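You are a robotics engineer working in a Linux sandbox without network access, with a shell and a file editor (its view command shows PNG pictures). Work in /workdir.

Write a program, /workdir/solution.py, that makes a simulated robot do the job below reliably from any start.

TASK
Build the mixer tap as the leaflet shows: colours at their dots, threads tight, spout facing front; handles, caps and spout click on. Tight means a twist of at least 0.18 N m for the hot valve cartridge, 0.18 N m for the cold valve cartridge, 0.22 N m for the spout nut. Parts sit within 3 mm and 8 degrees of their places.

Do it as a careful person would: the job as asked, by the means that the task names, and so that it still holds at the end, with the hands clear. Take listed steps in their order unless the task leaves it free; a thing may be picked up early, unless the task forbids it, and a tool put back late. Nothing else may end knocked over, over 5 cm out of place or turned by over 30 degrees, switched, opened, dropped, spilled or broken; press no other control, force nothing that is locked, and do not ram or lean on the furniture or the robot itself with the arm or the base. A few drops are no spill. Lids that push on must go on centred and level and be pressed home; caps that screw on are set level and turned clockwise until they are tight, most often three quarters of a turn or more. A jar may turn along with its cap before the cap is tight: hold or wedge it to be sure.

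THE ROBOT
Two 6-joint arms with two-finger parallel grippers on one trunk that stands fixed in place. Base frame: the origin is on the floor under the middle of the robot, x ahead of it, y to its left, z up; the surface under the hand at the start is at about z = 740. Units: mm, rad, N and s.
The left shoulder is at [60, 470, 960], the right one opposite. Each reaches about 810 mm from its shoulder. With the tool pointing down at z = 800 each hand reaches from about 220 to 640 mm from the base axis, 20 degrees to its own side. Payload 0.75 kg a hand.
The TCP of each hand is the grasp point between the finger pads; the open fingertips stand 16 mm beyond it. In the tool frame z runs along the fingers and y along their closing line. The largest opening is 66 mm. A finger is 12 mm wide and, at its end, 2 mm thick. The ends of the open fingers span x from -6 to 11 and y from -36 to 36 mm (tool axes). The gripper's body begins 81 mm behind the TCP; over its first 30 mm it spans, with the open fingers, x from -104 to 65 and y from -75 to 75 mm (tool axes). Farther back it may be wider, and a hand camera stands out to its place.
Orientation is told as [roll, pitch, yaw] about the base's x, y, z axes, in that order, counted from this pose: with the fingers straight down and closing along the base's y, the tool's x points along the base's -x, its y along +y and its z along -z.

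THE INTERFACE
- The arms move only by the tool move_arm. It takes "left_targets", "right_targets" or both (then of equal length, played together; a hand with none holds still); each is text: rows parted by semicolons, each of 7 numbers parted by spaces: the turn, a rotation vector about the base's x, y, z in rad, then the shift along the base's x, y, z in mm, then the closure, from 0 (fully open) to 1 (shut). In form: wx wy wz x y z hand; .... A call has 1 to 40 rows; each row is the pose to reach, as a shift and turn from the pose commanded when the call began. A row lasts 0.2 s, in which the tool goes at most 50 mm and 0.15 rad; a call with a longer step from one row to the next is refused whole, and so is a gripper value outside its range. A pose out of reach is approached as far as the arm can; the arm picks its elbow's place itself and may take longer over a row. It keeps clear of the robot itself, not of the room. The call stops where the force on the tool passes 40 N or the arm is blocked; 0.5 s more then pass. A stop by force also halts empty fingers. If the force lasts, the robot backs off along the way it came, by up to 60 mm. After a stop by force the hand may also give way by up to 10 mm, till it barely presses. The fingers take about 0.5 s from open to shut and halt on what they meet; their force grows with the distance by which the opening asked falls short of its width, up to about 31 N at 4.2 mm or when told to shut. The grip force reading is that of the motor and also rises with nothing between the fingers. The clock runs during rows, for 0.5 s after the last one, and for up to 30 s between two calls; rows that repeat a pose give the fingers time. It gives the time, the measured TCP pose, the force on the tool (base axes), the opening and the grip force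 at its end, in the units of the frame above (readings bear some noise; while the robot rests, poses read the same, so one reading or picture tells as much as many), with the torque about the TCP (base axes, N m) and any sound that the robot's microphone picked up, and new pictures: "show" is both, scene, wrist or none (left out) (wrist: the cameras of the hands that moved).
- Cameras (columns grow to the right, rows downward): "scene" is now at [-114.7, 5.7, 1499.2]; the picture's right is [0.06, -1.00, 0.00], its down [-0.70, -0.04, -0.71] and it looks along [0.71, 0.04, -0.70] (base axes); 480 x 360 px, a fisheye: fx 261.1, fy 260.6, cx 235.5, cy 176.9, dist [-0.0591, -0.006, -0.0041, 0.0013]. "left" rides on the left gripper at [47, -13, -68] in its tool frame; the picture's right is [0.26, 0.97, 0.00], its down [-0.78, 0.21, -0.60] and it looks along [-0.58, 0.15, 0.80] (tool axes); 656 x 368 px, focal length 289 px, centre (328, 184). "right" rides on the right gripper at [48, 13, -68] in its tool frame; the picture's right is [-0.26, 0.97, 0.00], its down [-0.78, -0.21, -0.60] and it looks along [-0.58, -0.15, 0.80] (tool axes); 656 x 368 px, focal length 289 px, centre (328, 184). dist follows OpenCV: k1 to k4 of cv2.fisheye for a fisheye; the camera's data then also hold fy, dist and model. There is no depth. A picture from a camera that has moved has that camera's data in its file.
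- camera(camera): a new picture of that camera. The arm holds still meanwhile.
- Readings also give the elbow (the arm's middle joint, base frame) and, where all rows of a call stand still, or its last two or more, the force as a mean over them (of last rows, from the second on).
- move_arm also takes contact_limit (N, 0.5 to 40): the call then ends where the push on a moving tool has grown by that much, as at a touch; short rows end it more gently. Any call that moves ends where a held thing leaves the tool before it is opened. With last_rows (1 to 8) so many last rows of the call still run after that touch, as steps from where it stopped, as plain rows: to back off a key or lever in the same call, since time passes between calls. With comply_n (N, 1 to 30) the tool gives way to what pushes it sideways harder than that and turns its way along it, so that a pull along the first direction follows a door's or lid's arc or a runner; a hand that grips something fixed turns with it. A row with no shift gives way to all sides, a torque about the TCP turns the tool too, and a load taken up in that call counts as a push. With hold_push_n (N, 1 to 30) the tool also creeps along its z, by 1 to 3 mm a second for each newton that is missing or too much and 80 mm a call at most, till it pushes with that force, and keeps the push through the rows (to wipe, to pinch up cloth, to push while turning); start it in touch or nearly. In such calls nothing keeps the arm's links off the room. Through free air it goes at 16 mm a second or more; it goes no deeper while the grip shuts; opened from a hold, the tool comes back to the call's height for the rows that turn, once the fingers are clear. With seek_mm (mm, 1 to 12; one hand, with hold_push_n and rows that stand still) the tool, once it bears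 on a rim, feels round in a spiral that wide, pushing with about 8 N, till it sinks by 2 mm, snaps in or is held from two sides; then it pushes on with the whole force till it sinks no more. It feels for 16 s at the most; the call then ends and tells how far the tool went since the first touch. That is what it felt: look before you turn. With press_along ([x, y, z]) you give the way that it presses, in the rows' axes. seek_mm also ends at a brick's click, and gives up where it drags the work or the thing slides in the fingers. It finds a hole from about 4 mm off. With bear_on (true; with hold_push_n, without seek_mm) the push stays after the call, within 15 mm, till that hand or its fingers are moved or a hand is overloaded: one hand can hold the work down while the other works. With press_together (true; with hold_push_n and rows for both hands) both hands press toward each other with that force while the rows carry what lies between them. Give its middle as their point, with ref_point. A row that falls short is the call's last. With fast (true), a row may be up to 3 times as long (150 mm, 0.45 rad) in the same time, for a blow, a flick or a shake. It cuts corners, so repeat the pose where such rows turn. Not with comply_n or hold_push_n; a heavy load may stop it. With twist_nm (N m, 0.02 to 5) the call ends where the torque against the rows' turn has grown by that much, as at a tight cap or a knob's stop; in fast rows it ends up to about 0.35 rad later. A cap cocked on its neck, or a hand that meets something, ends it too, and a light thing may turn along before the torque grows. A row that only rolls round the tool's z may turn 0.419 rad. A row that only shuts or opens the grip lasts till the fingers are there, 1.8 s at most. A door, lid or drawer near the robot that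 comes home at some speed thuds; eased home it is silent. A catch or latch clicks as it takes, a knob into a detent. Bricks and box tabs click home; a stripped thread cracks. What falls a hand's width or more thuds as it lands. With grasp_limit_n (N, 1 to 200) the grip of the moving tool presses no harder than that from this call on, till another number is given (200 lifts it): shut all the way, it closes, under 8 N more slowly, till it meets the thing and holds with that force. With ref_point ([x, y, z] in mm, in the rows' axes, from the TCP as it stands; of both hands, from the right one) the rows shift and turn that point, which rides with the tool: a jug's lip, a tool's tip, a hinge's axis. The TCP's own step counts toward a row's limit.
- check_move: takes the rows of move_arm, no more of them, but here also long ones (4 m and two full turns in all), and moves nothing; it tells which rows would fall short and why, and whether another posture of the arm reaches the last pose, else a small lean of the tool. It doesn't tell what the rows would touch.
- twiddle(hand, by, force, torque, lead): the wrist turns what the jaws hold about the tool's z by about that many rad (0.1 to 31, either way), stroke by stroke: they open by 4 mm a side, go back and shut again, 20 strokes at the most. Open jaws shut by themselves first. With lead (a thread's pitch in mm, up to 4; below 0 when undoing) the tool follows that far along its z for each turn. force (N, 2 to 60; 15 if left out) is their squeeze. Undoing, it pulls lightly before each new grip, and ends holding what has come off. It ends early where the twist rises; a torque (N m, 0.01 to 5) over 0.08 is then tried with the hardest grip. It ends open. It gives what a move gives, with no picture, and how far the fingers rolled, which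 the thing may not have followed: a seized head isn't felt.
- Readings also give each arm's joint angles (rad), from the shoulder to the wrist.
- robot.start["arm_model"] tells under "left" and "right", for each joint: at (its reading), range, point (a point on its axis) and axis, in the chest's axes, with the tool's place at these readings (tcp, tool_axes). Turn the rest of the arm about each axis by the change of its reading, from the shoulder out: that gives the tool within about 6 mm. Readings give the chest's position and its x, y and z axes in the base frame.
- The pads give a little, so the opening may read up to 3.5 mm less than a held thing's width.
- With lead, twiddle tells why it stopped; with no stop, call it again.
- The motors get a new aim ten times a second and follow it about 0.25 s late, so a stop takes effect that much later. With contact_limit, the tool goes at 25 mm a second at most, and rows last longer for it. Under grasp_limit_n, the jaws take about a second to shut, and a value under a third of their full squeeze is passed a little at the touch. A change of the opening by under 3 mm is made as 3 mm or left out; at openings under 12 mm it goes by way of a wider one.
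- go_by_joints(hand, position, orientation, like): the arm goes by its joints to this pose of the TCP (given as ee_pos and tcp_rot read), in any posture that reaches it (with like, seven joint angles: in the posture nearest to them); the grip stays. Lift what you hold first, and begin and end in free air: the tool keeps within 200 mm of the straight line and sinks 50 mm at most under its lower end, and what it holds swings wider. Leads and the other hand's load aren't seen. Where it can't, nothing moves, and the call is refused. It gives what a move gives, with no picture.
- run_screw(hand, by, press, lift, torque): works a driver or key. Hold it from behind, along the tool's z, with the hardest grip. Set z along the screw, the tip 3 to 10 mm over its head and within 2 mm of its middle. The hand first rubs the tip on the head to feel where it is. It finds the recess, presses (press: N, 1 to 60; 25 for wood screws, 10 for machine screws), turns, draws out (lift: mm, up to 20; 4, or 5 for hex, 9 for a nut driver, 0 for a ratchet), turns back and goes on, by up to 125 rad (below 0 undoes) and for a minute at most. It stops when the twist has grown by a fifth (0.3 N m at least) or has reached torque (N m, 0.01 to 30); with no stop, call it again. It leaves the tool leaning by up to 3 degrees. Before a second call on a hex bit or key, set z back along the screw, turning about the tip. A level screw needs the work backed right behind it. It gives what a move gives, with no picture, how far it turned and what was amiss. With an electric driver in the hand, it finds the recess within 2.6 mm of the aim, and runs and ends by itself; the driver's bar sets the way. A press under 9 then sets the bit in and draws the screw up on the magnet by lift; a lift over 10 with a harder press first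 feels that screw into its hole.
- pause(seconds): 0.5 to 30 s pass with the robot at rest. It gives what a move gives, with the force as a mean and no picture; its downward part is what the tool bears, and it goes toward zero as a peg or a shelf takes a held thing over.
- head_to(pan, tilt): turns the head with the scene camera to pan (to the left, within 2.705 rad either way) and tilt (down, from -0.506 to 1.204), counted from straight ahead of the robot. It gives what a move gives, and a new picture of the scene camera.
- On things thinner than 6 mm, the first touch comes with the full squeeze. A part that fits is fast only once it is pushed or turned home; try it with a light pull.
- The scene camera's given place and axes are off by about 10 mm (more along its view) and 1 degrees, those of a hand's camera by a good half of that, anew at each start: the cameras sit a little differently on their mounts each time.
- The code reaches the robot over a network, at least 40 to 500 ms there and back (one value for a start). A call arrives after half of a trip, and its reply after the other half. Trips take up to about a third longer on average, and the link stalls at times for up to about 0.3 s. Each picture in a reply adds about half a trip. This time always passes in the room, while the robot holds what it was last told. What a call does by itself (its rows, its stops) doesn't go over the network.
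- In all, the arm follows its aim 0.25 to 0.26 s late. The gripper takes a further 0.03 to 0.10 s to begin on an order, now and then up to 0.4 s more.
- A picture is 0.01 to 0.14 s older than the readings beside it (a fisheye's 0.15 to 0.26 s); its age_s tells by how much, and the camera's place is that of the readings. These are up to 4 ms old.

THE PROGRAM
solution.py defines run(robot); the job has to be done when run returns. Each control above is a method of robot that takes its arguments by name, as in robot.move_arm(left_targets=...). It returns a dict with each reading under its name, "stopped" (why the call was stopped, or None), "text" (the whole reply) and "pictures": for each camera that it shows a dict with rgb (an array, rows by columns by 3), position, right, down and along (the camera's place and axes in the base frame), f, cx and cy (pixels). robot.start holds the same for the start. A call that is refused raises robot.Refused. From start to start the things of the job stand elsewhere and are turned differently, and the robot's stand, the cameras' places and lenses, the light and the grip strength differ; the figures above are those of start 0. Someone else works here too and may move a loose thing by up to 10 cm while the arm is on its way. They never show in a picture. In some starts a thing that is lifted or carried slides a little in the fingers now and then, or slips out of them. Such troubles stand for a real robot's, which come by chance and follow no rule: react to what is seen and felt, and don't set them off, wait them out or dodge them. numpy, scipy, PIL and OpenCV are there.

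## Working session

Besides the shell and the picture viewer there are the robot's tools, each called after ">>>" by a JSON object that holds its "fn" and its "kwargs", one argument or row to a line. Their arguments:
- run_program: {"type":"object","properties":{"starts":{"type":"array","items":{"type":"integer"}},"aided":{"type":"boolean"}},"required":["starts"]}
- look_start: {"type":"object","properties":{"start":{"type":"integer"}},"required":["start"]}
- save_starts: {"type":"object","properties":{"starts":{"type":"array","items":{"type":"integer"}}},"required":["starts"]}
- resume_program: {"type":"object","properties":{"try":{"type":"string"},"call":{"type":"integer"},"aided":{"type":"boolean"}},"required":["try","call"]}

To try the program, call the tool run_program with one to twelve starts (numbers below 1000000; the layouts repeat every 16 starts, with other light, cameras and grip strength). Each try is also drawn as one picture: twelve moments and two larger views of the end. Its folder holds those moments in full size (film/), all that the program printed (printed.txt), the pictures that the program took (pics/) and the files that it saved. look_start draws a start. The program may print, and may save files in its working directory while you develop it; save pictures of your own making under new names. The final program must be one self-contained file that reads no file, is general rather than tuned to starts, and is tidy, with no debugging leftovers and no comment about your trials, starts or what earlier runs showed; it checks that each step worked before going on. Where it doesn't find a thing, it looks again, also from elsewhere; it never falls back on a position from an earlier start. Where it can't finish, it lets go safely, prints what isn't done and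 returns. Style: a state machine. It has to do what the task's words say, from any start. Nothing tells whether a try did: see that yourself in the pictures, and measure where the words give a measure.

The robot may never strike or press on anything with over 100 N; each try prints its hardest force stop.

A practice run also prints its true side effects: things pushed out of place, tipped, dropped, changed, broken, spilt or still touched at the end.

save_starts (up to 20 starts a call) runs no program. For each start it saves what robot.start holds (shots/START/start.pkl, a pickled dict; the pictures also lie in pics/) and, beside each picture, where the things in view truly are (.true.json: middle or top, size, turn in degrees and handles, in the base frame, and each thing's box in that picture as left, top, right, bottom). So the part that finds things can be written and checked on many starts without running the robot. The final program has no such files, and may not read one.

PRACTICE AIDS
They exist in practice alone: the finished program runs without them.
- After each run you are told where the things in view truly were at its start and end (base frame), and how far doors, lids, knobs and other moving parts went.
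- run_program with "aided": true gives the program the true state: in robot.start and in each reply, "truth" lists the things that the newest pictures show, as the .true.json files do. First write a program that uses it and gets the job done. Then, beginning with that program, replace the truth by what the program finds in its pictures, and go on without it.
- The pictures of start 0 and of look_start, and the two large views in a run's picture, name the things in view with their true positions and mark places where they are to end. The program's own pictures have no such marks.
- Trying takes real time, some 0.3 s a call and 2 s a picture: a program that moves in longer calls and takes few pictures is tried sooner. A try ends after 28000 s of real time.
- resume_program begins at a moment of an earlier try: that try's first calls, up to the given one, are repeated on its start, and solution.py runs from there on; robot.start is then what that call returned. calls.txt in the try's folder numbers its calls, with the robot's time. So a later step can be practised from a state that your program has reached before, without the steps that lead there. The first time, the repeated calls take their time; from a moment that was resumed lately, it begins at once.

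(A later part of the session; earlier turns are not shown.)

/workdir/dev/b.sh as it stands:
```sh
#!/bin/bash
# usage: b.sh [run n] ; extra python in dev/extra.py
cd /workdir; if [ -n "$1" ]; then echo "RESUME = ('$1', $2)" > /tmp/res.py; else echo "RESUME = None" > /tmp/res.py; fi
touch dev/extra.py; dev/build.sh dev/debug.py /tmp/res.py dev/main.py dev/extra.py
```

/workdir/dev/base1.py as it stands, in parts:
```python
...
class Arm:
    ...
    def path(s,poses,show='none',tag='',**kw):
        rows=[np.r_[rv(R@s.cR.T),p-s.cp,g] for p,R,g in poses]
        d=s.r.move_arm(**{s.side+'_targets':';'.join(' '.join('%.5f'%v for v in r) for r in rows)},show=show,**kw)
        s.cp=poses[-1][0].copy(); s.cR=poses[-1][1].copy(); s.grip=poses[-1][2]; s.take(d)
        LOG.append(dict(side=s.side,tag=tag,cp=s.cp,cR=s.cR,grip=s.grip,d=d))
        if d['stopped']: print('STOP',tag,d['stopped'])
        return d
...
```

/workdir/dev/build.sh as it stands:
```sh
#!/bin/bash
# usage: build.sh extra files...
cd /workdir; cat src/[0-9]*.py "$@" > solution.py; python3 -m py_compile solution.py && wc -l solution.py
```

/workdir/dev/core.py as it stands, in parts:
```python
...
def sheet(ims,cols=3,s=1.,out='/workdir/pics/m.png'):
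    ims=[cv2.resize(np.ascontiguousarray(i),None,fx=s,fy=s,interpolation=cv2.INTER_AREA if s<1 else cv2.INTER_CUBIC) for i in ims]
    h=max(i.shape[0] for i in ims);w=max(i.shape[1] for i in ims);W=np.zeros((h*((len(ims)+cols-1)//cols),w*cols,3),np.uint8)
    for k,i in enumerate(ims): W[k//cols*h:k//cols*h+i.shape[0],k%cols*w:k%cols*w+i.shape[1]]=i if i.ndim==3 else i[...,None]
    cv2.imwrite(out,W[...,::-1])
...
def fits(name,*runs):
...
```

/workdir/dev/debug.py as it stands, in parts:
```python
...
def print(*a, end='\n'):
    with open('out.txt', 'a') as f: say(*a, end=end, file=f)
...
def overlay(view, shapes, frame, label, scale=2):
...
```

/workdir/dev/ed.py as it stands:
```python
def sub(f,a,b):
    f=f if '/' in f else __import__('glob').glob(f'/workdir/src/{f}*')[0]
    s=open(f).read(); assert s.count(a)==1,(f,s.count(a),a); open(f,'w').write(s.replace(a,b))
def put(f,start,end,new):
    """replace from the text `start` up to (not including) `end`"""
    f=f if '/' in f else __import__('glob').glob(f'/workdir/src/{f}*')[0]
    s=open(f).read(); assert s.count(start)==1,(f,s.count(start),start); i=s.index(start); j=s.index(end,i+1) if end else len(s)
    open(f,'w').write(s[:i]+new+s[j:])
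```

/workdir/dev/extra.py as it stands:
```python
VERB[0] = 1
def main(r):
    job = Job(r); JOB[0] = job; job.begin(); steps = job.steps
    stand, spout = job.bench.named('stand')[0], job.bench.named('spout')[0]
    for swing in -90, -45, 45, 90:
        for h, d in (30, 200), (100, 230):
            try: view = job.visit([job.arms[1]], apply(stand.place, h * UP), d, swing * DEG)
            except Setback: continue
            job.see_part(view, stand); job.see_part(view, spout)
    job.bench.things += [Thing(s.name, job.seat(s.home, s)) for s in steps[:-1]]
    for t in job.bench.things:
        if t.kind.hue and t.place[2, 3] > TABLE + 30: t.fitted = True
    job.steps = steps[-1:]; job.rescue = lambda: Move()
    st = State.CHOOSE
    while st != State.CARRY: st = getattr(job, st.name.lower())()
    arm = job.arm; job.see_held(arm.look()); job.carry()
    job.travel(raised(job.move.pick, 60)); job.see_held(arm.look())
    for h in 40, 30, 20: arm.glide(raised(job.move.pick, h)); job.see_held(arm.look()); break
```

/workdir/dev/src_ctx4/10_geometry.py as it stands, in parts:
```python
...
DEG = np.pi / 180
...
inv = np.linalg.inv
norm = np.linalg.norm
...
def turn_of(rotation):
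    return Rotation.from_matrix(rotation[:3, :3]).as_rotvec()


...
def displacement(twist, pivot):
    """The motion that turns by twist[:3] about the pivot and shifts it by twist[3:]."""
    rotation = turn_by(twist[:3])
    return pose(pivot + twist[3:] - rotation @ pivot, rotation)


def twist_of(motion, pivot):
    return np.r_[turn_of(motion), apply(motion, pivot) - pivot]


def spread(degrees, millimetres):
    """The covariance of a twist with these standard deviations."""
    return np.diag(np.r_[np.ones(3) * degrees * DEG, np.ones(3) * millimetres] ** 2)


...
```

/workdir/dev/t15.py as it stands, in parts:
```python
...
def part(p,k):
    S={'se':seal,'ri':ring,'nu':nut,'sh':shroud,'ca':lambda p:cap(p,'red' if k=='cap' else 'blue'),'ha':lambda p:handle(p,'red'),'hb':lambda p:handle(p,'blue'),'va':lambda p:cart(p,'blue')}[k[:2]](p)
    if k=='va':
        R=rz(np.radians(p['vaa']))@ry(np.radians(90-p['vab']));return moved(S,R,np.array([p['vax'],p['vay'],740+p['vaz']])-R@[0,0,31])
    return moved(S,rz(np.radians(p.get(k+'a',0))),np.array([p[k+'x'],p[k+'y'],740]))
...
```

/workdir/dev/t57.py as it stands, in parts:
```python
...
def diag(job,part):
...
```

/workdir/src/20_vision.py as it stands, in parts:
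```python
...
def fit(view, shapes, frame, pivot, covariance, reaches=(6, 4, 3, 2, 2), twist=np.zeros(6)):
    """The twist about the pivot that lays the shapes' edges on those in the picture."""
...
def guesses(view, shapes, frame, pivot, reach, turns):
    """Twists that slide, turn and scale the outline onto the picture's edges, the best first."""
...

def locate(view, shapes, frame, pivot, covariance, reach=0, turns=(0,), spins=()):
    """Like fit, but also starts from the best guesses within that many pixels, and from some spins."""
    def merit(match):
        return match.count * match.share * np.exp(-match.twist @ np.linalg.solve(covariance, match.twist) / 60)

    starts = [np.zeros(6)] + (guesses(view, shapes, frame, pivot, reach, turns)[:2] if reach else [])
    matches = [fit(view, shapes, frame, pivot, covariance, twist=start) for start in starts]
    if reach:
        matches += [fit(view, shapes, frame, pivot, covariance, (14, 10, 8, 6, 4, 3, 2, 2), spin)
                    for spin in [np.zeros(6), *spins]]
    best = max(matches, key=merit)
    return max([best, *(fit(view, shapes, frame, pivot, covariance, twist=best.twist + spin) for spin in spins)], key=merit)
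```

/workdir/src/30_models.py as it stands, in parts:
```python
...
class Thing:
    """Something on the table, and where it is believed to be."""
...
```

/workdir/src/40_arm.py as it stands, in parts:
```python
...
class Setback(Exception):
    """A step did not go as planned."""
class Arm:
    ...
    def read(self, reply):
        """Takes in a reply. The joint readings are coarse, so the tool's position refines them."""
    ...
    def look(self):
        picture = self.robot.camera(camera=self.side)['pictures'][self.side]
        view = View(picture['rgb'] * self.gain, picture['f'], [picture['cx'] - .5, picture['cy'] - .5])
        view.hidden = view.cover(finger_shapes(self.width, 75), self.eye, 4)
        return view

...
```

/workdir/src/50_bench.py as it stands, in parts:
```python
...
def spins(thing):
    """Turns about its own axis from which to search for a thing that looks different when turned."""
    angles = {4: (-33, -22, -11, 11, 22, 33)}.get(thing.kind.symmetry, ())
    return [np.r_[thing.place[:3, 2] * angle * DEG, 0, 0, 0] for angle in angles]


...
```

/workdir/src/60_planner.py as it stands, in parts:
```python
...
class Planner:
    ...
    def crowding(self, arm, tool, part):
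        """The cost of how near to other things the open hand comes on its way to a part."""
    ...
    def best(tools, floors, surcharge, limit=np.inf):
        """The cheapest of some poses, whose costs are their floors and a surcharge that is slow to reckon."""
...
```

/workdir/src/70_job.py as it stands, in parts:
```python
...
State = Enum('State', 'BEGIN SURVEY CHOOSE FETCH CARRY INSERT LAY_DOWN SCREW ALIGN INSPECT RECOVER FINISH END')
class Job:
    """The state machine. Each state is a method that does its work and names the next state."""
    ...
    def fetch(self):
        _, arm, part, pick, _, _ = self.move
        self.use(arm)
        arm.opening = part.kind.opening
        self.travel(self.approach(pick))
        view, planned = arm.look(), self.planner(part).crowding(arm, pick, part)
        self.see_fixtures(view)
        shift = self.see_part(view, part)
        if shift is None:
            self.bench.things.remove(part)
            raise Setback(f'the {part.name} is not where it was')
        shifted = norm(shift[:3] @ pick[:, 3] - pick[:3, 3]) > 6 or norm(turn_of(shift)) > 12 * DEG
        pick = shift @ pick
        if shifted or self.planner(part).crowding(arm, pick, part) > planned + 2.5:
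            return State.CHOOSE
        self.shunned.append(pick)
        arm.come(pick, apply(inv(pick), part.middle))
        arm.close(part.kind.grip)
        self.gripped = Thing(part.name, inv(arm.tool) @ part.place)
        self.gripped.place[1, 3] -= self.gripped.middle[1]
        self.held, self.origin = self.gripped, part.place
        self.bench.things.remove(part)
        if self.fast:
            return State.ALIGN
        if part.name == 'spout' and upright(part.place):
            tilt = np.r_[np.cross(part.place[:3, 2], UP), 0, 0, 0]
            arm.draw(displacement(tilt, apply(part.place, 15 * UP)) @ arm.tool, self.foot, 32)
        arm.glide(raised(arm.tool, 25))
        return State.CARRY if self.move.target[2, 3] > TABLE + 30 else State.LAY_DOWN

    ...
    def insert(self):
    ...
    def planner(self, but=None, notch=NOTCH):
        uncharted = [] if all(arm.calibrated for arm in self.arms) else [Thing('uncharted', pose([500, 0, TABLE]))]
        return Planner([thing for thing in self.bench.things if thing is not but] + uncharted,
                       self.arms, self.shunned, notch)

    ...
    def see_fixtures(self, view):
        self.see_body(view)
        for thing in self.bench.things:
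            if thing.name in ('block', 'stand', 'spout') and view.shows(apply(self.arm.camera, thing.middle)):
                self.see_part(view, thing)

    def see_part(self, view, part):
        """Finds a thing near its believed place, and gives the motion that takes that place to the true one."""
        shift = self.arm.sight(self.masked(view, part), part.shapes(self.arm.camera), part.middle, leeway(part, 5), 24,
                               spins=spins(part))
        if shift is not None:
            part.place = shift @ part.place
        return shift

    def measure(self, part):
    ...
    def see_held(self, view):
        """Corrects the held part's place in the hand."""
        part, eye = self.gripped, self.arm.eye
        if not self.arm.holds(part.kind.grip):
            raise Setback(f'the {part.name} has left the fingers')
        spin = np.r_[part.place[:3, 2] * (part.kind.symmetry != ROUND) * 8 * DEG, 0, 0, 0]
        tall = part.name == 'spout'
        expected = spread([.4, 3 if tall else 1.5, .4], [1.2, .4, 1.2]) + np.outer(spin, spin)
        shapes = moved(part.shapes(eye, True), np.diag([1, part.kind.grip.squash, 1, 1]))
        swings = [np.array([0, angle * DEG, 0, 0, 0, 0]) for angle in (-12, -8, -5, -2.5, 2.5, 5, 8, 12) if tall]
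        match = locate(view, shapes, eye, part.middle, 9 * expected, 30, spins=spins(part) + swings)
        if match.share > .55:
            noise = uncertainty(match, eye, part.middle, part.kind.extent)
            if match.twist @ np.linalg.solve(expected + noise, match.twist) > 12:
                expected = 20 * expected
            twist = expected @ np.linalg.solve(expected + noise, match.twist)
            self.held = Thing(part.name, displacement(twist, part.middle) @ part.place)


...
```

```bash
cd /workdir && python3 - <<'E'
import sys; sys.path.insert(0,'dev')
from ed import *
put('70',"        view, planned = arm.look()","        self.shunned.append(pick)",'''        view, believed, planned = arm.look(), part.place, self.planner(part).crowding(arm, pick, part)
        self.see_fixtures(view)
        if not self.see_part(view, part):
            if not self.fast:
                self.bench.things.remove(part)
            raise Setback(f'the {part.name} is not where it was')
        shift = twist_of(part.place @ inv(believed), part.middle)
        pick = part.place @ inv(believed) @ pick
        if norm(shift[3:]) > 6 or norm(shift[:3]) > 12 * DEG or self.planner(part).crowding(arm, pick, part) > planned + 2.5:
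            return State.CHOOSE
''')
sub('70','''"""Finds a thing near its believed place, and gives the motion that takes that place to the true one."""''','''"""Finds a thing near its believed place and corrects that. Tells whether it was found."""''')
sub('70',"            part.place = shift @ part.place\n        return shift\n","            part.place = shift @ part.place\n        return shift is not None\n")
E
: > dev/extra.py; cat > dev/t63.py <<'E'
exec(open('/workdir/dev/core.py').read())
S=[s for s in fits('spout','041') if s['ctx']=='see_held']; ims=[]
class A: pass
for s in S:
    job=Job.__new__(Job); job.arm=A(); job.arm.eye=eye=s['frame']; job.arm.holds=lambda g:True; job.held=job.gripped=part=Thing('spout',inv(eye)@s['prior'])
    t=time.time(); job.see_held(s['view']); D=inv(part.place)@job.held.place
    print(s['run'][-7:],s['n'],'foot',D[:3,3].round(1),'rot',(turn_of(D)/DEG).round(1),round(time.time()-t,1))
E
python3 dev/t63.py; dev/b.sh
```

```text
_start1 49 foot [-0.5  0.1 -0.2] rot [-0.   0.1  0.4] 0.5
_start1 51 foot [-0.5 -0.1  5.9] rot [-0.1  0.1  2.6] 0.5
_start1 53 foot [-0.4  0.1  0.1] rot [-0.  -0.   0.7] 0.5
_start1 55 foot [-5.1  1.5 -2.1] rot [ 0.7  3.1 -1.5] 0.5
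start13 49 foot [-1.6 -7.6  0.5] rot [-4.4  0.9  0.1] 0.6
start13 51 foot [-1.8 -7.9  0.2] rot [-4.5  1.   0. ] 0.6
start13 53 foot [-1.5 -7.6  0.5] rot [-4.4  0.8  0.1] 0.7
start13 55 foot [-1.4 -7.6  0.6] rot [-4.4  0.8  0. ] 0.6
_start2 50 foot [-0.1 -6.7  0.7] rot [-4.5  0.  -0.4] 0.6
_start2 52 foot [-0.6 -7.2  0.4] rot [-4.6  0.3 -0.4] 0.6
_start2 54 foot [ 0.2 -6.8  0.8] rot [-4.5 -0.1 -0.3] 0.6
_start2 56 foot [-0.7 -4.5  0.7] rot [-3.6  0.2 -0. ] 0.6
1828 solution.py
```

```bash
cd /workdir && python3 - <<'E'
import sys; sys.path.insert(0,'dev')
from ed import *
put('20',"    starts = [np.zeros(6)] + (guesses","    best = max(matches",'''    matches = [fit(view, shapes, frame, pivot, covariance)]
    if reach and (matches[0].share < .85 or matches[0].count < 25):
        matches += [fit(view, shapes, frame, pivot, covariance, twist=guess)
                    for guess in guesses(view, shapes, frame, pivot, reach, turns)[:2]]
        matches += [fit(view, shapes, frame, pivot, covariance, (14, 10, 8, 6, 4, 3, 2, 2), spin)
                    for spin in [np.zeros(6), *spins]]
''')
sub('20',"    return max([best, *(fit(view","    if best.share > .85:\n        return best\n    return max([best, *(fit(view")
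E
python3 dev/t63.py | head -5; dev/b.sh
```

```text
_start1 49 foot [-0.5  0.1 -0.2] rot [-0.   0.1  0.4] 0.0
_start1 51 foot [-0.5 -0.1  5.9] rot [-0.1  0.1  2.6] 0.3
_start1 53 foot [-0.4  0.1  0.1] rot [-0.  -0.   0.7] 0.0
_start1 55 foot [-5.1  1.5 -2.1] rot [ 0.7  3.1 -1.5] 0.4
start13 49 foot [-1.6 -7.6  0.5] rot [-4.4  0.9  0.1] 0.6
1831 solution.py
```

```bash
cd /workdir && cat > dev/t66.py <<'E'
exec(open('/workdir/dev/core.py').read())
S=[s for s in fits('spout','041_start1') if s['ctx']=='see_held' and s['run'].endswith('t1')]; ims=[]
for s in S:
    eye=s['frame']; part=Thing('spout',inv(eye)@s['prior'])
    spin = np.r_[part.place[:3, 2] * 8 * DEG, 0, 0, 0]
    expected = spread([.4, 3, .4], [1.2, .4, 1.2]) + np.outer(spin, spin)
    shapes=part.shapes(eye,True)
    m=fit(s['view'],shapes,eye,part.middle,9*expected); D=inv(part.place)@displacement(m.twist,part.middle)@part.place
    print(round(m.share,2),round(m.count),'foot',D[:3,3].round(1),'rot',(turn_of(D)/DEG).round(1), np.sqrt(np.diag(inv(m.information)))/([DEG]*3+[1]*3))
    v=s['view']; v.rgb[v.hidden]+=[30,0,0]
    ims.append(overlay(v,shapes,eye@displacement(m.twist,part.middle),'')[:,400:800])
sheet(ims,4,.9)
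E
python3 dev/t66.py
```

```text
0.9 82 foot [-0.7  0.  -0.6] rot [-0.1  0.1  0.5] [0.07 0.26 1.13 0.31 0.05 0.69]
0.76 70 foot [-0.3  0.   0.3] rot [-0.1 -0.2 -0.4] [0.07 0.45 1.04 0.48 0.05 0.6 ]
0.9 84 foot [-0.5  0.   0. ] rot [-0.1 -0.   0.8] [0.07 0.26 0.88 0.29 0.06 0.76]
0.79 74 foot [-1.5 -0.1 -0.3] rot [-0.2  0.8  0.8] [0.07 0.31 0.83 0.29 0.05 0.42]
```

View /workdir/pics/m.png

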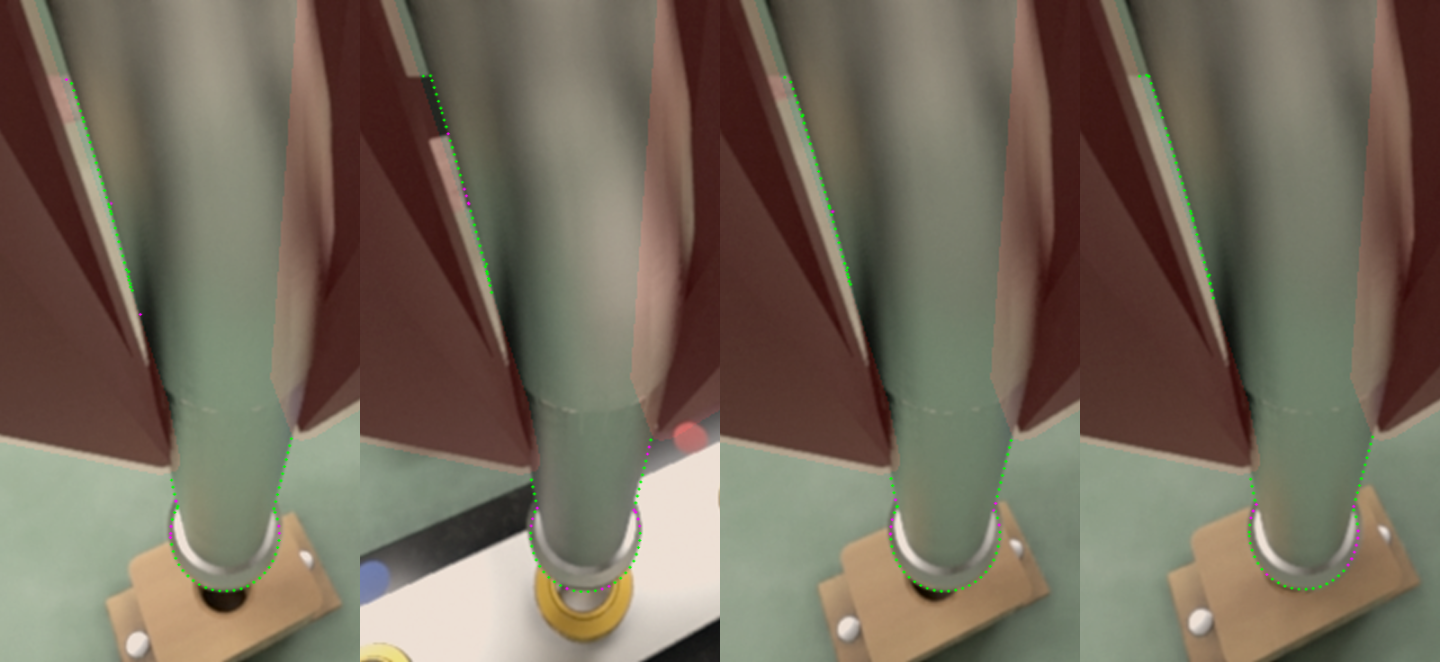

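```bash
cd /workdir && python3 - <<'E'
import sys; sys.path.insert(0,'dev')
from ed import *
sub('20',"reach=0, turns=(0,), spins=()):","reach=0, turns=(0,), spins=(), enough=.85):")
sub('20','''"""Like fit, but also starts from the best guesses within that many pixels, and from some spins."""''','''"""Like fit, but unless enough of the outline matches, it also searches that many pixels around and tries some spins."""''')
sub('20',"matches[0].share < .85 or","matches[0].share < enough or")
sub('20',"if best.share > .85:","if best.share > enough:")
sub('70',"spins=spins(part) + swings)","spins=spins(part) + swings, enough=.7 if tall else .85)")
E
python3 dev/t63.py | head -5; dev/b.sh; cat > dev/sum.sh <<'E'
#!/bin/bash
# sum.sh run : setbacks per start
for d in /workdir/runs/$1_*; do echo "== $(basename $d) $(grep -a '^left' $d/printed.txt | cut -c1-90)"; awk '{ if (match($0,/\[[0-9]+\]/) && RSTART<4) n=substr($0,RSTART+1,RLENGTH-2)+0; if ($0 ~ /t=[0-9]+ /) step=$4" "$5; if ($0 ~ /^[A-Z_]+: |^The |thud|crack|ALIGN|Traceback|Error/) print "  " n " (" step ") " $0 }' $d/out.txt | sed 's/; the commanded.*//; s/  */ /g' | cut -c1-${W:-140} | awk '{k=$0; sub(/^ *[0-9]+ /,"",k); if (k==p) {c++} else {if (c) print "   x" c+1; c=0; print}; p=k} END {if (c) print "   x" c+1}' | head -${N:-14}; done
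E
chmod +x dev/sum.sh; dev/sum.sh 039
```

```text
_start1 49 foot [-0.5  0.1 -0.2] rot [-0.   0.1  0.4] 0.0
_start1 51 foot [-0.3  0.1  0.3] rot [-0.1 -0.1 -0.5] 0.0
_start1 53 foot [-0.4  0.1  0.1] rot [-0.  -0.   0.7] 0.0
_start1 55 foot [-1.3  0.1 -0.1] rot [0.  0.7 0.8] 0.0
start13 49 foot [-1.6 -7.6  0.5] rot [-4.4  0.9  0.1] 0.4
1831 solution.py
== 039_start2 left ['spout'] clock 1814
 854 (spout ) CARRY: the right arm was stopped: stopped in row 7 (right hand): the arm was blocked
 858 (spout ) SURVEY: the spout was not found
   x7
== 039_start3 left [] clock 1680
 112 (red cartridge) FETCH: the left hand did not get to its place
 861 (spout ) FETCH: the right arm was stopped: stopped in row 6 (right hand): the force on the tool passed its limit at 40 N (the readings 
 873 (spout ) INSERT: the right hand did not get to its place
```

>>> {"fn": "run_program", "kwargs": {
  "starts": [16,17,20,21,22,23,24,25,26,29,30,31],
  "aided": true
}}

```text
start 16: the program ran to its end; ended at 1674 s after 904 calls; force stops 0; side effects: none; picture: runs/042_start16/film.png
truly, at the start (base frame, mm): valve seal middle [314.0, 230.0, 743.0], turned -159.0 degrees; chrome shroud middle [598.0, 248.0, 759.0], turned -87.0 degrees; valve seal middle [335.0, 144.0, 743.0], turned 151.0 degrees; chrome shroud middle [291.0, -142.0, 759.0], turned -52.0 degrees; nylon gland ring middle [474.0, 325.0, 743.0], turned 135.0 degrees; spout nut middle [617.0, -309.0, 750.0], turned -172.0 degrees; swan neck spout middle [539.0, -210.0, 835.0], turned -90.0 degrees; hot valve cartridge middle [645.0, 377.0, 753.0], turned 123.0 degrees; cold valve cartridge middle [414.0, 149.0, 757.0], turned 141.0 degrees; hot cross handle middle [644.0, 101.0, 755.0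], turned -165.0 degrees; cold cross handle middle [334.0, -47.0, 755.0], turned 126.0 degrees; cold index cap middle [370.0, 92.0, 746.0], turned -59.0 degrees
truly, at the end (base frame, mm): chrome shroud middle [491.0, 176.0, 801.0], turned -96.0 degrees; chrome shroud middle [490.0, 25.0, 801.0], turned 108.0 degrees; spout nut middle [490.0, 100.0, 798.0], turned -142.0 degrees; swan neck spout middle [451.0, 99.0, 865.0], turned -88.0 degrees; hot cross handle middle [490.0, 176.0, 841.0], turned -89.0 degrees; cold cross handle middle [490.0, 24.0, 841.0], turned 90.0 degrees; cold index cap middle [490.0, 24.0, 856.0], turned -119.0 degrees
left [] clock 1674
real 1261 cpu 106 calls 904

start 17: the program ran to its end; ended at 817 s after 334 calls; force stops 0; side effects: none; picture: runs/042_start17/film.png
truly, at the start (base frame, mm): valve seal middle [601.0, -165.0, 743.0], turned 35.0 degrees; chrome shroud middle [371.0, -180.0, 759.0], turned 60.0 degrees; valve seal middle [345.0, -57.0, 743.0], turned -18.0 degrees; chrome shroud middle [626.0, -240.0, 759.0], turned -161.0 degrees; nylon gland ring middle [337.0, -379.0, 743.0], turned 126.0 degrees; spout nut middle [496.0, -343.0, 750.0], turned -104.0 degrees; swan neck spout middle [539.0, -460.0, 835.0], turned -90.0 degrees; hot valve cartridge middle [324.0, 174.0, 753.0], turned 149.0 degrees; cold valve cartridge middle [263.0, 84.0, 753.0], turned -32.0 degrees; hot cross handle middle [435.0, 252.0, 755.0], turned 9.0 degrees; cold cross handle middle [602.0, -363.0, 755.0], turned 38.0 degrees; cold index cap middle [669.0, -352.0, 746.0], turned 79.0 degrees
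truly, at the end (base frame, mm): valve seal middle [490.0, -226.0, 790.0], turned 147.0 degrees; chrome shroud middle [371.0, -180.0, 759.0], turned 60.0 degrees; valve seal middle [490.0, -75.0, 790.0], turned -68.0 degrees; chrome shroud middle [626.0, -240.0, 759.0], turned -161.0 degrees; spout nut middle [496.0, -343.0, 750.0], turned -104.0 degrees; swan neck spout middle [539.0, -460.0, 835.0], turned -90.0 degrees; hot valve cartridge middle [490.0, -74.0, 809.0], turned 89.0 degrees; cold valve cartridge middle [263.0, 84.0, 753.0], turned -32.0 degrees; hot cross handle middle [435.0, 252.0, 755.0], turned 9.0 degrees; cold cross handle middle [602.0, -363.0, 755.0], turned 38.0 degrees; cold index cap middle [669.0, -352.0, 746.0], turned 79.0 degrees
left ['blue cartridge', 'gland ring', 'nut', 'shroud', 'shroud', 'red handle', 'blue handle', 'red cap', 'blue cap', 'spout'] clock 817
real 719 cpu 119 calls 334

start 20: the program ran to its end; ended at 1551 s after 833 calls; force stops 0; side effects: none; picture: runs/042_start20/film.png
truly, at the start (base frame, mm): chrome shroud middle [427.0, 458.0, 759.0], turned 64.0 degrees; chrome shroud middle [441.0, -91.0, 759.0], turned 30.0 degrees; nylon gland ring middle [432.0, 335.0, 743.0], turned -37.0 degrees; spout nut middle [353.0, 205.0, 750.0], turned -152.0 degrees; swan neck spout middle [539.0, -160.0, 835.0], turned -90.0 degrees; hot valve cartridge middle [406.0, 89.0, 753.0], turned 13.0 degrees; cold valve cartridge middle [610.0, 436.0, 753.0], turned 131.0 degrees; hot cross handle middle [316.0, 439.0, 755.0], turned 5.0 degrees; cold cross handle middle [575.0, -44.0, 755.0], turned 0.0 degrees; cold index cap middle [369.0, 102.0, 746.0], turned 8.0 degrees; leaflet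 middle [759.0, 166.0, 873.0], turned -88.0 degrees
truly, at the end (base frame, mm): chrome shroud middle [491.0, 226.0, 801.0], turned 35.0 degrees; chrome shroud middle [490.0, 74.0, 801.0], turned 10.0 degrees; spout nut middle [490.0, 150.0, 798.0], turned -152.0 degrees; swan neck spout middle [451.0, 150.0, 865.0], turned -89.0 degrees; hot cross handle middle [490.0, 226.0, 841.0], turned 0.0 degrees; cold cross handle middle [490.0, 74.0, 841.0], turned 0.0 degrees; cold index cap middle [490.0, 74.0, 856.0], turned 68.0 degrees
left [] clock 1551
real 1229 cpu 126 calls 833

start 21: the program ran to its end; ended at 372 s after 132 calls; force stops 0; side effects: none; picture: runs/042_start21/film.png
truly, at the start (base frame, mm): valve seal middle [296.0, 254.0, 743.0], turned -82.0 degrees; chrome shroud middle [367.0, 87.0, 759.0], turned -93.0 degrees; valve seal middle [289.0, 192.0, 743.0], turned -33.0 degrees; chrome shroud middle [462.0, -119.0, 759.0], turned -122.0 degrees; nylon gland ring middle [566.0, 31.0, 743.0], turned -162.0 degrees; spout nut middle [297.0, 71.0, 750.0], turned -52.0 degrees; swan neck spout middle [539.0, -210.0, 835.0], turned -90.0 degrees; hot valve cartridge middle [323.0, 330.0, 753.0], turned -31.0 degrees; cold valve cartridge middle [646.0, 147.0, 753.0], turned 145.0 degrees; hot cross handle middle [638.0, 375.0, 755.0], turned 45.0 degrees; cold cross handle middle [326.0, -154.0, 755.0], turned -151.0 degrees; cold index cap middle [624.0, 75.0, 746.0], turned 43.0 degrees
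truly, at the end (base frame, mm): valve seal middle [490.0, 24.0, 790.0], turned 102.0 degrees; chrome shroud middle [367.0, 87.0, 759.0], turned -93.0 degrees; chrome shroud middle [462.0, -119.0, 759.0], turned -122.0 degrees; nylon gland ring middle [566.0, 31.0, 743.0], turned -162.0 degrees; spout nut middle [297.0, 71.0, 750.0], turned -52.0 degrees; swan neck spout middle [539.0, -210.0, 835.0], turned -90.0 degrees; hot valve cartridge middle [323.0, 330.0, 753.0], turned -31.0 degrees; cold valve cartridge middle [646.0, 147.0, 753.0], turned 145.0 degrees; hot cross handle middle [638.0, 375.0, 755.0], turned 45.0 degrees; cold cross handle middle [326.0, -154.0, 755.0], turned -151.0 degrees; cold index cap middle [624.0, 75.0, 746.0], turned 43.0 degrees
left ['red cartridge', 'blue cartridge', 'gland ring', 'nut', 'shroud', 'shroud', 'red handle', 'blue handle', 'red cap', 'blue cap', 'spout'] clock 372
real 480 cpu 99 calls 132

start 22: the program ran to its end; ended at 1924 s after 946 calls; force stops 0; side effects: none; picture: runs/042_start22/film.png
truly, at the start (base frame, mm): valve seal middle [573.0, 165.0, 743.0], turned -28.0 degrees; chrome shroud middle [439.0, 282.0, 759.0], turned 96.0 degrees; valve seal middle [325.0, -18.0, 743.0], turned -123.0 degrees; chrome shroud middle [482.0, -199.0, 759.0], turned 45.0 degrees; nylon gland ring middle [368.0, 86.0, 743.0], turned -171.0 degrees; spout nut middle [645.0, 105.0, 750.0], turned 173.0 degrees; swan neck spout middle [539.0, -310.0, 835.0], turned -90.0 degrees; hot valve cartridge middle [308.0, 105.0, 753.0], turned -139.0 degrees; cold valve cartridge middle [372.0, 219.0, 753.0], turned 75.0 degrees; hot cross handle middle [666.0, 306.0, 755.0], turned 137.0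 degrees; cold cross handle middle [287.0, -253.0, 755.0], turned 136.0 degrees; hot index cap middle [589.0, -6.0, 746.0], turned -49.0 degrees; cold index cap middle [623.0, -420.0, 746.0], turned 91.0 degrees
truly, at the end (base frame, mm): chrome shroud middle [490.0, 76.0, 801.0], turned 156.0 degrees; chrome shroud middle [491.0, -75.0, 801.0], turned 84.0 degrees; spout nut middle [490.0, 0.0, 798.0], turned 162.0 degrees; swan neck spout middle [451.0, 1.0, 865.0], turned -91.0 degrees; hot cross handle middle [490.0, 76.0, 841.0], turned 89.0 degrees; cold cross handle middle [490.0, -76.0, 841.0], turned 0.0 degrees; hot index cap middle [490.0, 76.0, 856.0], turned -143.0 degrees; cold index cap middle [490.0, -76.0, 856.0], turned 134.0 degrees
left [] clock 1924
real 1356 cpu 110 calls 946

start 23: the program ran to its end; ended at 779 s after 310 calls; force stops 0; side effects: none; picture: runs/042_start23/film.png
truly, at the start (base frame, mm): chrome shroud middle [549.0, 184.0, 759.0], turned 38.0 degrees; valve seal middle [351.0, -116.0, 743.0], turned 22.0 degrees; chrome shroud middle [511.0, -94.0, 759.0], turned 134.0 degrees; nylon gland ring middle [572.0, 37.0, 743.0], turned -131.0 degrees; spout nut middle [587.0, -136.0, 750.0], turned 96.0 degrees; swan neck spout middle [489.0, -260.0, 835.0], turned -90.0 degrees; hot valve cartridge middle [319.0, 97.0, 753.0], turned 3.0 degrees; cold valve cartridge middle [298.0, 259.0, 753.0], turned -8.0 degrees; hot cross handle middle [282.0, 388.0, 755.0], turned 84.0 degrees; cold cross handle middle [425.0, -155.0, 755.0], turned 180.0 degrees; cold index cap middle [393.0, -232.0, 746.0], turned -34.0 degrees
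truly, at the end (base frame, mm): valve seal middle [440.0, 126.0, 790.0], turned 166.0 degrees; chrome shroud middle [549.0, 184.0, 759.0], turned 38.0 degrees; valve seal middle [440.0, -26.0, 790.0], turned -25.0 degrees; chrome shroud middle [511.0, -94.0, 759.0], turned 134.0 degrees; spout nut middle [587.0, -136.0, 750.0], turned 96.0 degrees; swan neck spout middle [489.0, -260.0, 835.0], turned -90.0 degrees; hot valve cartridge middle [440.0, 126.0, 809.0], turned 98.0 degrees; cold valve cartridge middle [298.0, 259.0, 753.0], turned -8.0 degrees; hot cross handle middle [282.0, 388.0, 755.0], turned 84.0 degrees; cold cross handle middle [425.0, -155.0, 755.0], turned 180.0 degrees; cold index cap middle [393.0, -232.0, 746.0], turned -34.0 degrees
left ['blue cartridge', 'gland ring', 'nut', 'shroud', 'shroud', 'red handle', 'blue handle', 'red cap', 'blue cap', 'spout'] clock 779
real 659 cpu 87 calls 310

start 24: the program ran to its end; ended at 1943 s after 1080 calls; force stops 0; side effects: none; picture: runs/042_start24/film.png
truly, at the start (base frame, mm): valve seal middle [584.0, 195.0, 743.0], turned -36.0 degrees; chrome shroud middle [242.0, 140.0, 759.0], turned 46.0 degrees; valve seal middle [430.0, -160.0, 743.0], turned 127.0 degrees; chrome shroud middle [298.0, -33.0, 759.0], turned -75.0 degrees; nylon gland ring middle [256.0, -98.0, 743.0], turned 71.0 degrees; spout nut middle [558.0, 4.0, 750.0], turned -60.0 degrees; swan neck spout middle [489.0, -210.0, 835.0], turned -90.0 degrees; hot valve cartridge middle [323.0, 76.0, 753.0], turned 6.0 degrees; cold valve cartridge middle [579.0, 116.0, 753.0], turned -58.0 degrees; hot cross handle middle [391.0, 322.0, 755.0], turned 90.0 degrees; cold cross handle middle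 [442.0, -322.0, 755.0], turned 47.0 degrees; cold index cap middle [357.0, 234.0, 746.0], turned 159.0 degrees; leaflet middle [729.0, 127.0, 873.0], turned -89.0 degrees
truly, at the end (base frame, mm): chrome shroud middle [441.0, 24.0, 801.0], turned -140.0 degrees; chrome shroud middle [440.0, 176.0, 801.0], turned -65.0 degrees; spout nut middle [440.0, 100.0, 798.0], turned 11.0 degrees; swan neck spout middle [401.0, 99.0, 865.0], turned -89.0 degrees; hot cross handle middle [440.0, 176.0, 841.0], turned 90.0 degrees; cold cross handle middle [440.0, 24.0, 841.0], turned 0.0 degrees; cold index cap middle [440.0, 24.0, 856.0], turned 97.0 degrees
left [] clock 1943
real 1435 cpu 96 calls 1080

start 25: the program ran to its end; ended at 1728 s after 953 calls; force stops 2, the hardest at 41 N; side effects: none; picture: runs/042_start25/film.png
truly, at the start (base frame, mm): chrome shroud middle [626.0, -31.0, 759.0], turned -50.0 degrees; valve seal middle [635.0, 113.0, 743.0], turned 175.0 degrees; chrome shroud middle [499.0, -105.0, 759.0], turned -11.0 degrees; nylon gland ring middle [326.0, -7.0, 743.0], turned 14.0 degrees; spout nut middle [572.0, 158.0, 750.0], turned -62.0 degrees; swan neck spout middle [539.0, -210.0, 835.0], turned -90.0 degrees; hot valve cartridge middle [392.0, 56.0, 753.0], turned -130.0 degrees; cold valve cartridge middle [537.0, 473.0, 753.0], turned -122.0 degrees; hot cross handle middle [411.0, 365.0, 755.0], turned 150.0 degrees; cold cross handle middle [369.0, -135.0, 755.0], turned 55.0 degrees; hot index cap middle [333.0, 341.0, 746.0], turned -170.0 degrees
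truly, at the end (base frame, mm): chrome shroud middle [490.0, 25.0, 801.0], turned -69.0 degrees; chrome shroud middle [490.0, 177.0, 801.0], turned 62.0 degrees; spout nut middle [490.0, 100.0, 798.0], turned -70.0 degrees; swan neck spout middle [451.0, 99.0, 865.0], turned -89.0 degrees; hot cross handle middle [490.0, 176.0, 841.0], turned 90.0 degrees; cold cross handle middle [490.0, 24.0, 841.0], turned -179.0 degrees; cold index cap middle [490.0, 24.0, 856.0], turned -120.0 degrees
left [] clock 1728
real 1284 cpu 86 calls 953

start 26: the program ran to its end; ended at 1705 s after 842 calls; force stops 0; side effects: none; picture: runs/042_start26/film.png
truly, at the start (base frame, mm): valve seal middle [620.0, 137.0, 743.0], turned -10.0 degrees; chrome shroud middle [605.0, 361.0, 759.0], turned 114.0 degrees; valve seal middle [527.0, 192.0, 743.0], turned 78.0 degrees; chrome shroud middle [514.0, -117.0, 759.0], turned -17.0 degrees; nylon gland ring middle [588.0, -25.0, 743.0], turned 145.0 degrees; spout nut middle [412.0, -265.0, 750.0], turned -78.0 degrees; swan neck spout middle [489.0, -210.0, 835.0], turned -90.0 degrees; hot valve cartridge middle [589.0, 84.0, 753.0], turned 106.0 degrees; cold valve cartridge middle [563.0, 489.0, 753.0], turned -47.0 degrees; hot cross handle middle [296.0, 258.0, 755.0], turned -56.0 degrees; cold cross handle middle [290.0, -123.0, 755.0], turned 117.0 degrees; cold index cap middle [303.0, 147.0, 746.0], turned -46.0 degrees
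truly, at the end (base frame, mm): chrome shroud middle [441.0, 175.0, 801.0], turned 84.0 degrees; chrome shroud middle [440.0, 24.0, 801.0], turned 66.0 degrees; spout nut middle [440.0, 100.0, 798.0], turned -180.0 degrees; swan neck spout middle [401.0, 99.0, 865.0], turned -88.0 degrees; hot cross handle middle [440.0, 176.0, 841.0], turned -90.0 degrees; cold cross handle middle [440.0, 24.0, 841.0], turned -90.0 degrees; cold index cap middle [440.0, 24.0, 856.0], turned 122.0 degrees
left [] clock 1705
real 1307 cpu 120 calls 842

start 29: the program ran to its end; ended at 818 s after 263 calls; force stops 0; side effects: none; picture: runs/042_start29/film.png
truly, at the start (base frame, mm): valve seal middle [505.0, -177.0, 743.0], turned -157.0 degrees; chrome shroud middle [365.0, 97.0, 759.0], turned -44.0 degrees; chrome shroud middle [474.0, -281.0, 759.0], turned 16.0 degrees; nylon gland ring middle [648.0, 129.0, 743.0], turned 132.0 degrees; spout nut middle [663.0, -112.0, 750.0], turned -142.0 degrees; swan neck spout middle [589.0, -310.0, 835.0], turned -90.0 degrees; hot valve cartridge middle [472.0, 368.0, 753.0], turned -177.0 degrees; cold valve cartridge middle [427.0, 195.0, 753.0], turned 94.0 degrees; hot cross handle middle [598.0, 405.0, 755.0], turned -8.0 degrees; cold cross handle middle [355.0, -95.0, 755.0], turned 118.0 degrees; hot index cap middle [517.0, 240.0, 746.0], turned -15.0 degrees; cold index cap middle [681.0, -242.0, 746.0], turned 48.0 degrees
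truly, at the end (base frame, mm): valve seal middle [542.0, -69.0, 791.0], turned -128.0 degrees; chrome shroud middle [365.0, 97.0, 759.0], turned -44.0 degrees; valve seal middle [540.0, 76.0, 790.0], turned -90.0 degrees; chrome shroud middle [474.0, -281.0, 759.0], turned 16.0 degrees; nylon gland ring middle [648.0, 129.0, 743.0], turned 132.0 degrees; spout nut middle [663.0, -112.0, 750.0], turned -142.0 degrees; swan neck spout middle [589.0, -310.0, 835.0], turned -90.0 degrees; hot valve cartridge middle [472.0, 368.0, 753.0], turned -177.0 degrees; cold valve cartridge middle [427.0, 195.0, 753.0], turned 94.0 degrees; hot cross handle middle [598.0, 405.0, 755.0], turned -8.0 degrees; cold cross handle middle [355.0, -95.0, 755.0], turned 118.0 degrees; cold index cap middle [681.0, -242.0, 746.0], turned 48.0 degrees
left ['seal', 'red cartridge', 'blue cartridge', 'gland ring', 'nut', 'shroud', 'shroud', 'red handle', 'blue handle', 'red cap', 'blue cap', 'spout'] clock 818
real 589 cpu 58 calls 263

start 30: the program ran to its end; ended at 2057 s after 907 calls; force stops 0; side effects: none; picture: runs/042_start30/film.png
truly, at the start (base frame, mm): valve seal middle [400.0, 0.0, 743.0], turned 89.0 degrees; chrome shroud middle [610.0, -65.0, 759.0], turned -65.0 degrees; valve seal middle [570.0, -323.0, 743.0], turned 57.0 degrees; chrome shroud middle [579.0, -237.0, 759.0], turned -39.0 degrees; nylon gland ring middle [488.0, 150.0, 743.0], turned 107.0 degrees; spout nut middle [307.0, -151.0, 750.0], turned -124.0 degrees; swan neck spout middle [539.0, -460.0, 835.0], turned -90.0 degrees; hot valve cartridge middle [294.0, 51.0, 753.0], turned 46.0 degrees; cold valve cartridge middle [586.0, 15.0, 753.0], turned 168.0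 degrees; hot cross handle middle [356.0, 258.0, 755.0], turned -152.0 degrees; cold cross handle middle [283.0, -244.0, 755.0], turned -36.0 degrees; hot index cap middle [366.0, -182.0, 746.0], turned 108.0 degrees; cold index cap middle [472.0, -392.0, 746.0], turned 178.0 degrees
truly, at the end (base frame, mm): chrome shroud middle [490.0, -225.0, 801.0], turned -157.0 degrees; chrome shroud middle [491.0, -74.0, 801.0], turned -38.0 degrees; spout nut middle [490.0, -150.0, 798.0], turned -156.0 degrees; swan neck spout middle [451.0, -149.0, 865.0], turned -91.0 degrees; hot cross handle middle [490.0, -74.0, 841.0], turned -180.0 degrees; cold cross handle middle [490.0, -226.0, 841.0], turned 0.0 degrees
left [] clock 2057
real 1689 cpu 400 calls 907

start 31: the program ran to its end; ended at 973 s after 248 calls; force stops 0; side effects: none; picture: runs/042_start31/film.png
truly, at the start (base frame, mm): valve seal middle [378.0, 36.0, 743.0], turned 108.0 degrees; chrome shroud middle [298.0, 95.0, 759.0], turned 149.0 degrees; chrome shroud middle [391.0, -33.0, 759.0], turned -132.0 degrees; nylon gland ring middle [570.0, -210.0, 743.0], turned 58.0 degrees; spout nut middle [585.0, -118.0, 750.0], turned -178.0 degrees; swan neck spout middle [539.0, -310.0, 835.0], turned -90.0 degrees; hot valve cartridge middle [307.0, 248.0, 753.0], turned -75.0 degrees; cold valve cartridge middle [574.0, 36.0, 753.0], turned -152.0 degrees; hot cross handle middle [611.0, 197.0, 755.0], turned 134.0 degrees; cold cross handle middle [322.0, -141.0, 755.0], turned 75.0 degrees; hot index cap middle [598.0, 277.0, 746.0], turned -13.0 degrees; cold index cap middle [637.0, -226.0, 746.0], turned -115.0 degrees
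truly, at the end (base frame, mm): chrome shroud middle [298.0, 95.0, 759.0], turned 149.0 degrees; chrome shroud middle [391.0, -33.0, 759.0], turned -132.0 degrees; spout nut middle [585.0, -118.0, 750.0], turned -178.0 degrees; swan neck spout middle [539.0, -310.0, 835.0], turned -90.0 degrees; hot valve cartridge middle [307.0, 248.0, 753.0], turned -75.0 degrees; cold valve cartridge middle [580.0, 27.0, 753.0], turned -64.0 degrees; hot cross handle middle [611.0, 197.0, 755.0], turned 134.0 degrees; cold cross handle middle [322.0, -141.0, 755.0], turned 75.0 degrees; cold index cap middle [637.0, -226.0, 746.0], turned -115.0 degrees
left ['seal', 'red cartridge', 'blue cartridge', 'gland ring', 'nut', 'shroud', 'shroud', 'red handle', 'blue handle', 'red cap', 'blue cap', 'spout'] clock 973
real 1306 cpu 561 calls 248
```

```bash
cd /workdir; dev/sum.sh 042
```

```text
== 042_start16 left [] clock 1674
 144 (red cartridge) INSERT: the red cartridge does not go in
 658 (shroud ) FETCH: the shroud is not where it was
 688 (shroud ) INSERT: the shroud does not go in
== 042_start17 left ['blue cartridge', 'gland ring', 'nut', 'shroud', 'shroud', 'red handle', 'blue handl
 273 (blue cartridge) FETCH: the right arm was stopped: out of reach
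   x8
== 042_start20 left [] clock 1551
 652 (blue handle) CHOOSE: neither hand can get the blue handle to its place
 705 (blue handle) INSERT: the blue handle does not go in
== 042_start21 left ['red cartridge', 'blue cartridge', 'gland ring', 'nut', 'shroud', 'shroud', 'red han
 72 (seal ) FETCH: the seal is not where it was
 106 (red cartridge) FETCH: the left arm was stopped: out of reach
 108 (red cartridge) RECOVER: the left arm was stopped: out of reach
 114 (red cartridge) FETCH: the left arm was stopped: out of reach
 116 (red cartridge) RECOVER: the left arm was stopped: out of reach
   x2
 124 (red cartridge) FETCH: the left arm was stopped: out of reach
 126 (red cartridge) RECOVER: the left arm was stopped: out of reach
   x2
== 042_start22 left [] clock 1924
== 042_start23 left ['blue cartridge', 'gland ring', 'nut', 'shroud', 'shroud', 'red handle', 'blue handl
 83 (seal ) FETCH: the right fingers did not close well on the part
 249 (blue cartridge) FETCH: the left arm was stopped: out of reach
   x8
== 042_start24 left [] clock 1943
 80 (seal ) FETCH: the right arm was stopped: stopped in row 4 (right hand): the held thing left the tool
 139 (red cartridge) INSERT: the red cartridge does not go in
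   x2
 326 (blue cartridge) INSERT: the blue cartridge does not go in
 552 (nut ) INSERT: the nut does not go in
 555 (nut ) INSERT: the left hand did not get to its place
 792 (shroud ) INSERT: the left hand did not get to its place
   x2
 830 (shroud ) INSERT: the shroud does not go in
 859 (shroud ) INSERT: the left hand did not get to its place
== 042_start25 left [] clock 1728
 659 (shroud ) INSERT: the shroud does not go in
 747 (blue handle) INSERT: the right arm was stopped: stopped in row 3 (right hand): the force on the tool passed its limit at 40 N (the rea
 762 (blue handle) INSERT: the blue handle does not go in
 784 (blue handle) INSERT: the right arm was stopped: stopped in row 3 (right hand): the force on the tool passed its limit at 41 N (the rea
 817 (blue handle) INSERT: the blue handle does not go in
== 042_start26 left [] clock 1705
 43 (seal ) FETCH: the seal is not where it was
 108 (red cartridge) LAY_DOWN: the left arm was stopped: out of reach
== 042_start29 left ['seal', 'red cartridge', 'blue cartridge', 'gland ring', 'nut', 'shroud', 'shroud', 
 75 (seal ) FETCH: the seal is not where it was
 133 (seal ) INSPECT: the seal does not sit on the tap
 143 (seal ) FETCH: the right fingers did not close well on the part
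 173 (seal ) INSPECT: the seal does not sit on the tap
 183 (seal ) FETCH: the right fingers did not close well on the part
   x2
 202 (seal ) FETCH: the seal is not where it was
 231 (seal ) SURVEY: the seal was not found
   x2
== 042_start30 left [] clock 2057
 258 (blue cartridge) FETCH: the left hand did not get to its place
   x4
 325 (blue cartridge) FETCH: the blue cartridge is not where it was
 687 (shroud ) FETCH: the right hand did not get to its place
== 042_start31 left ['seal', 'red cartridge', 'blue cartridge', 'gland ring', 'nut', 'shroud', 'shroud', 
 43 (seal ) FETCH: the left hand did not get to its place
   x8
 193 (seal ) INSPECT: the seal does not sit on the tap
   x2
 232 (seal ) FETCH: the right fingers did not close well on the part
   x2
```

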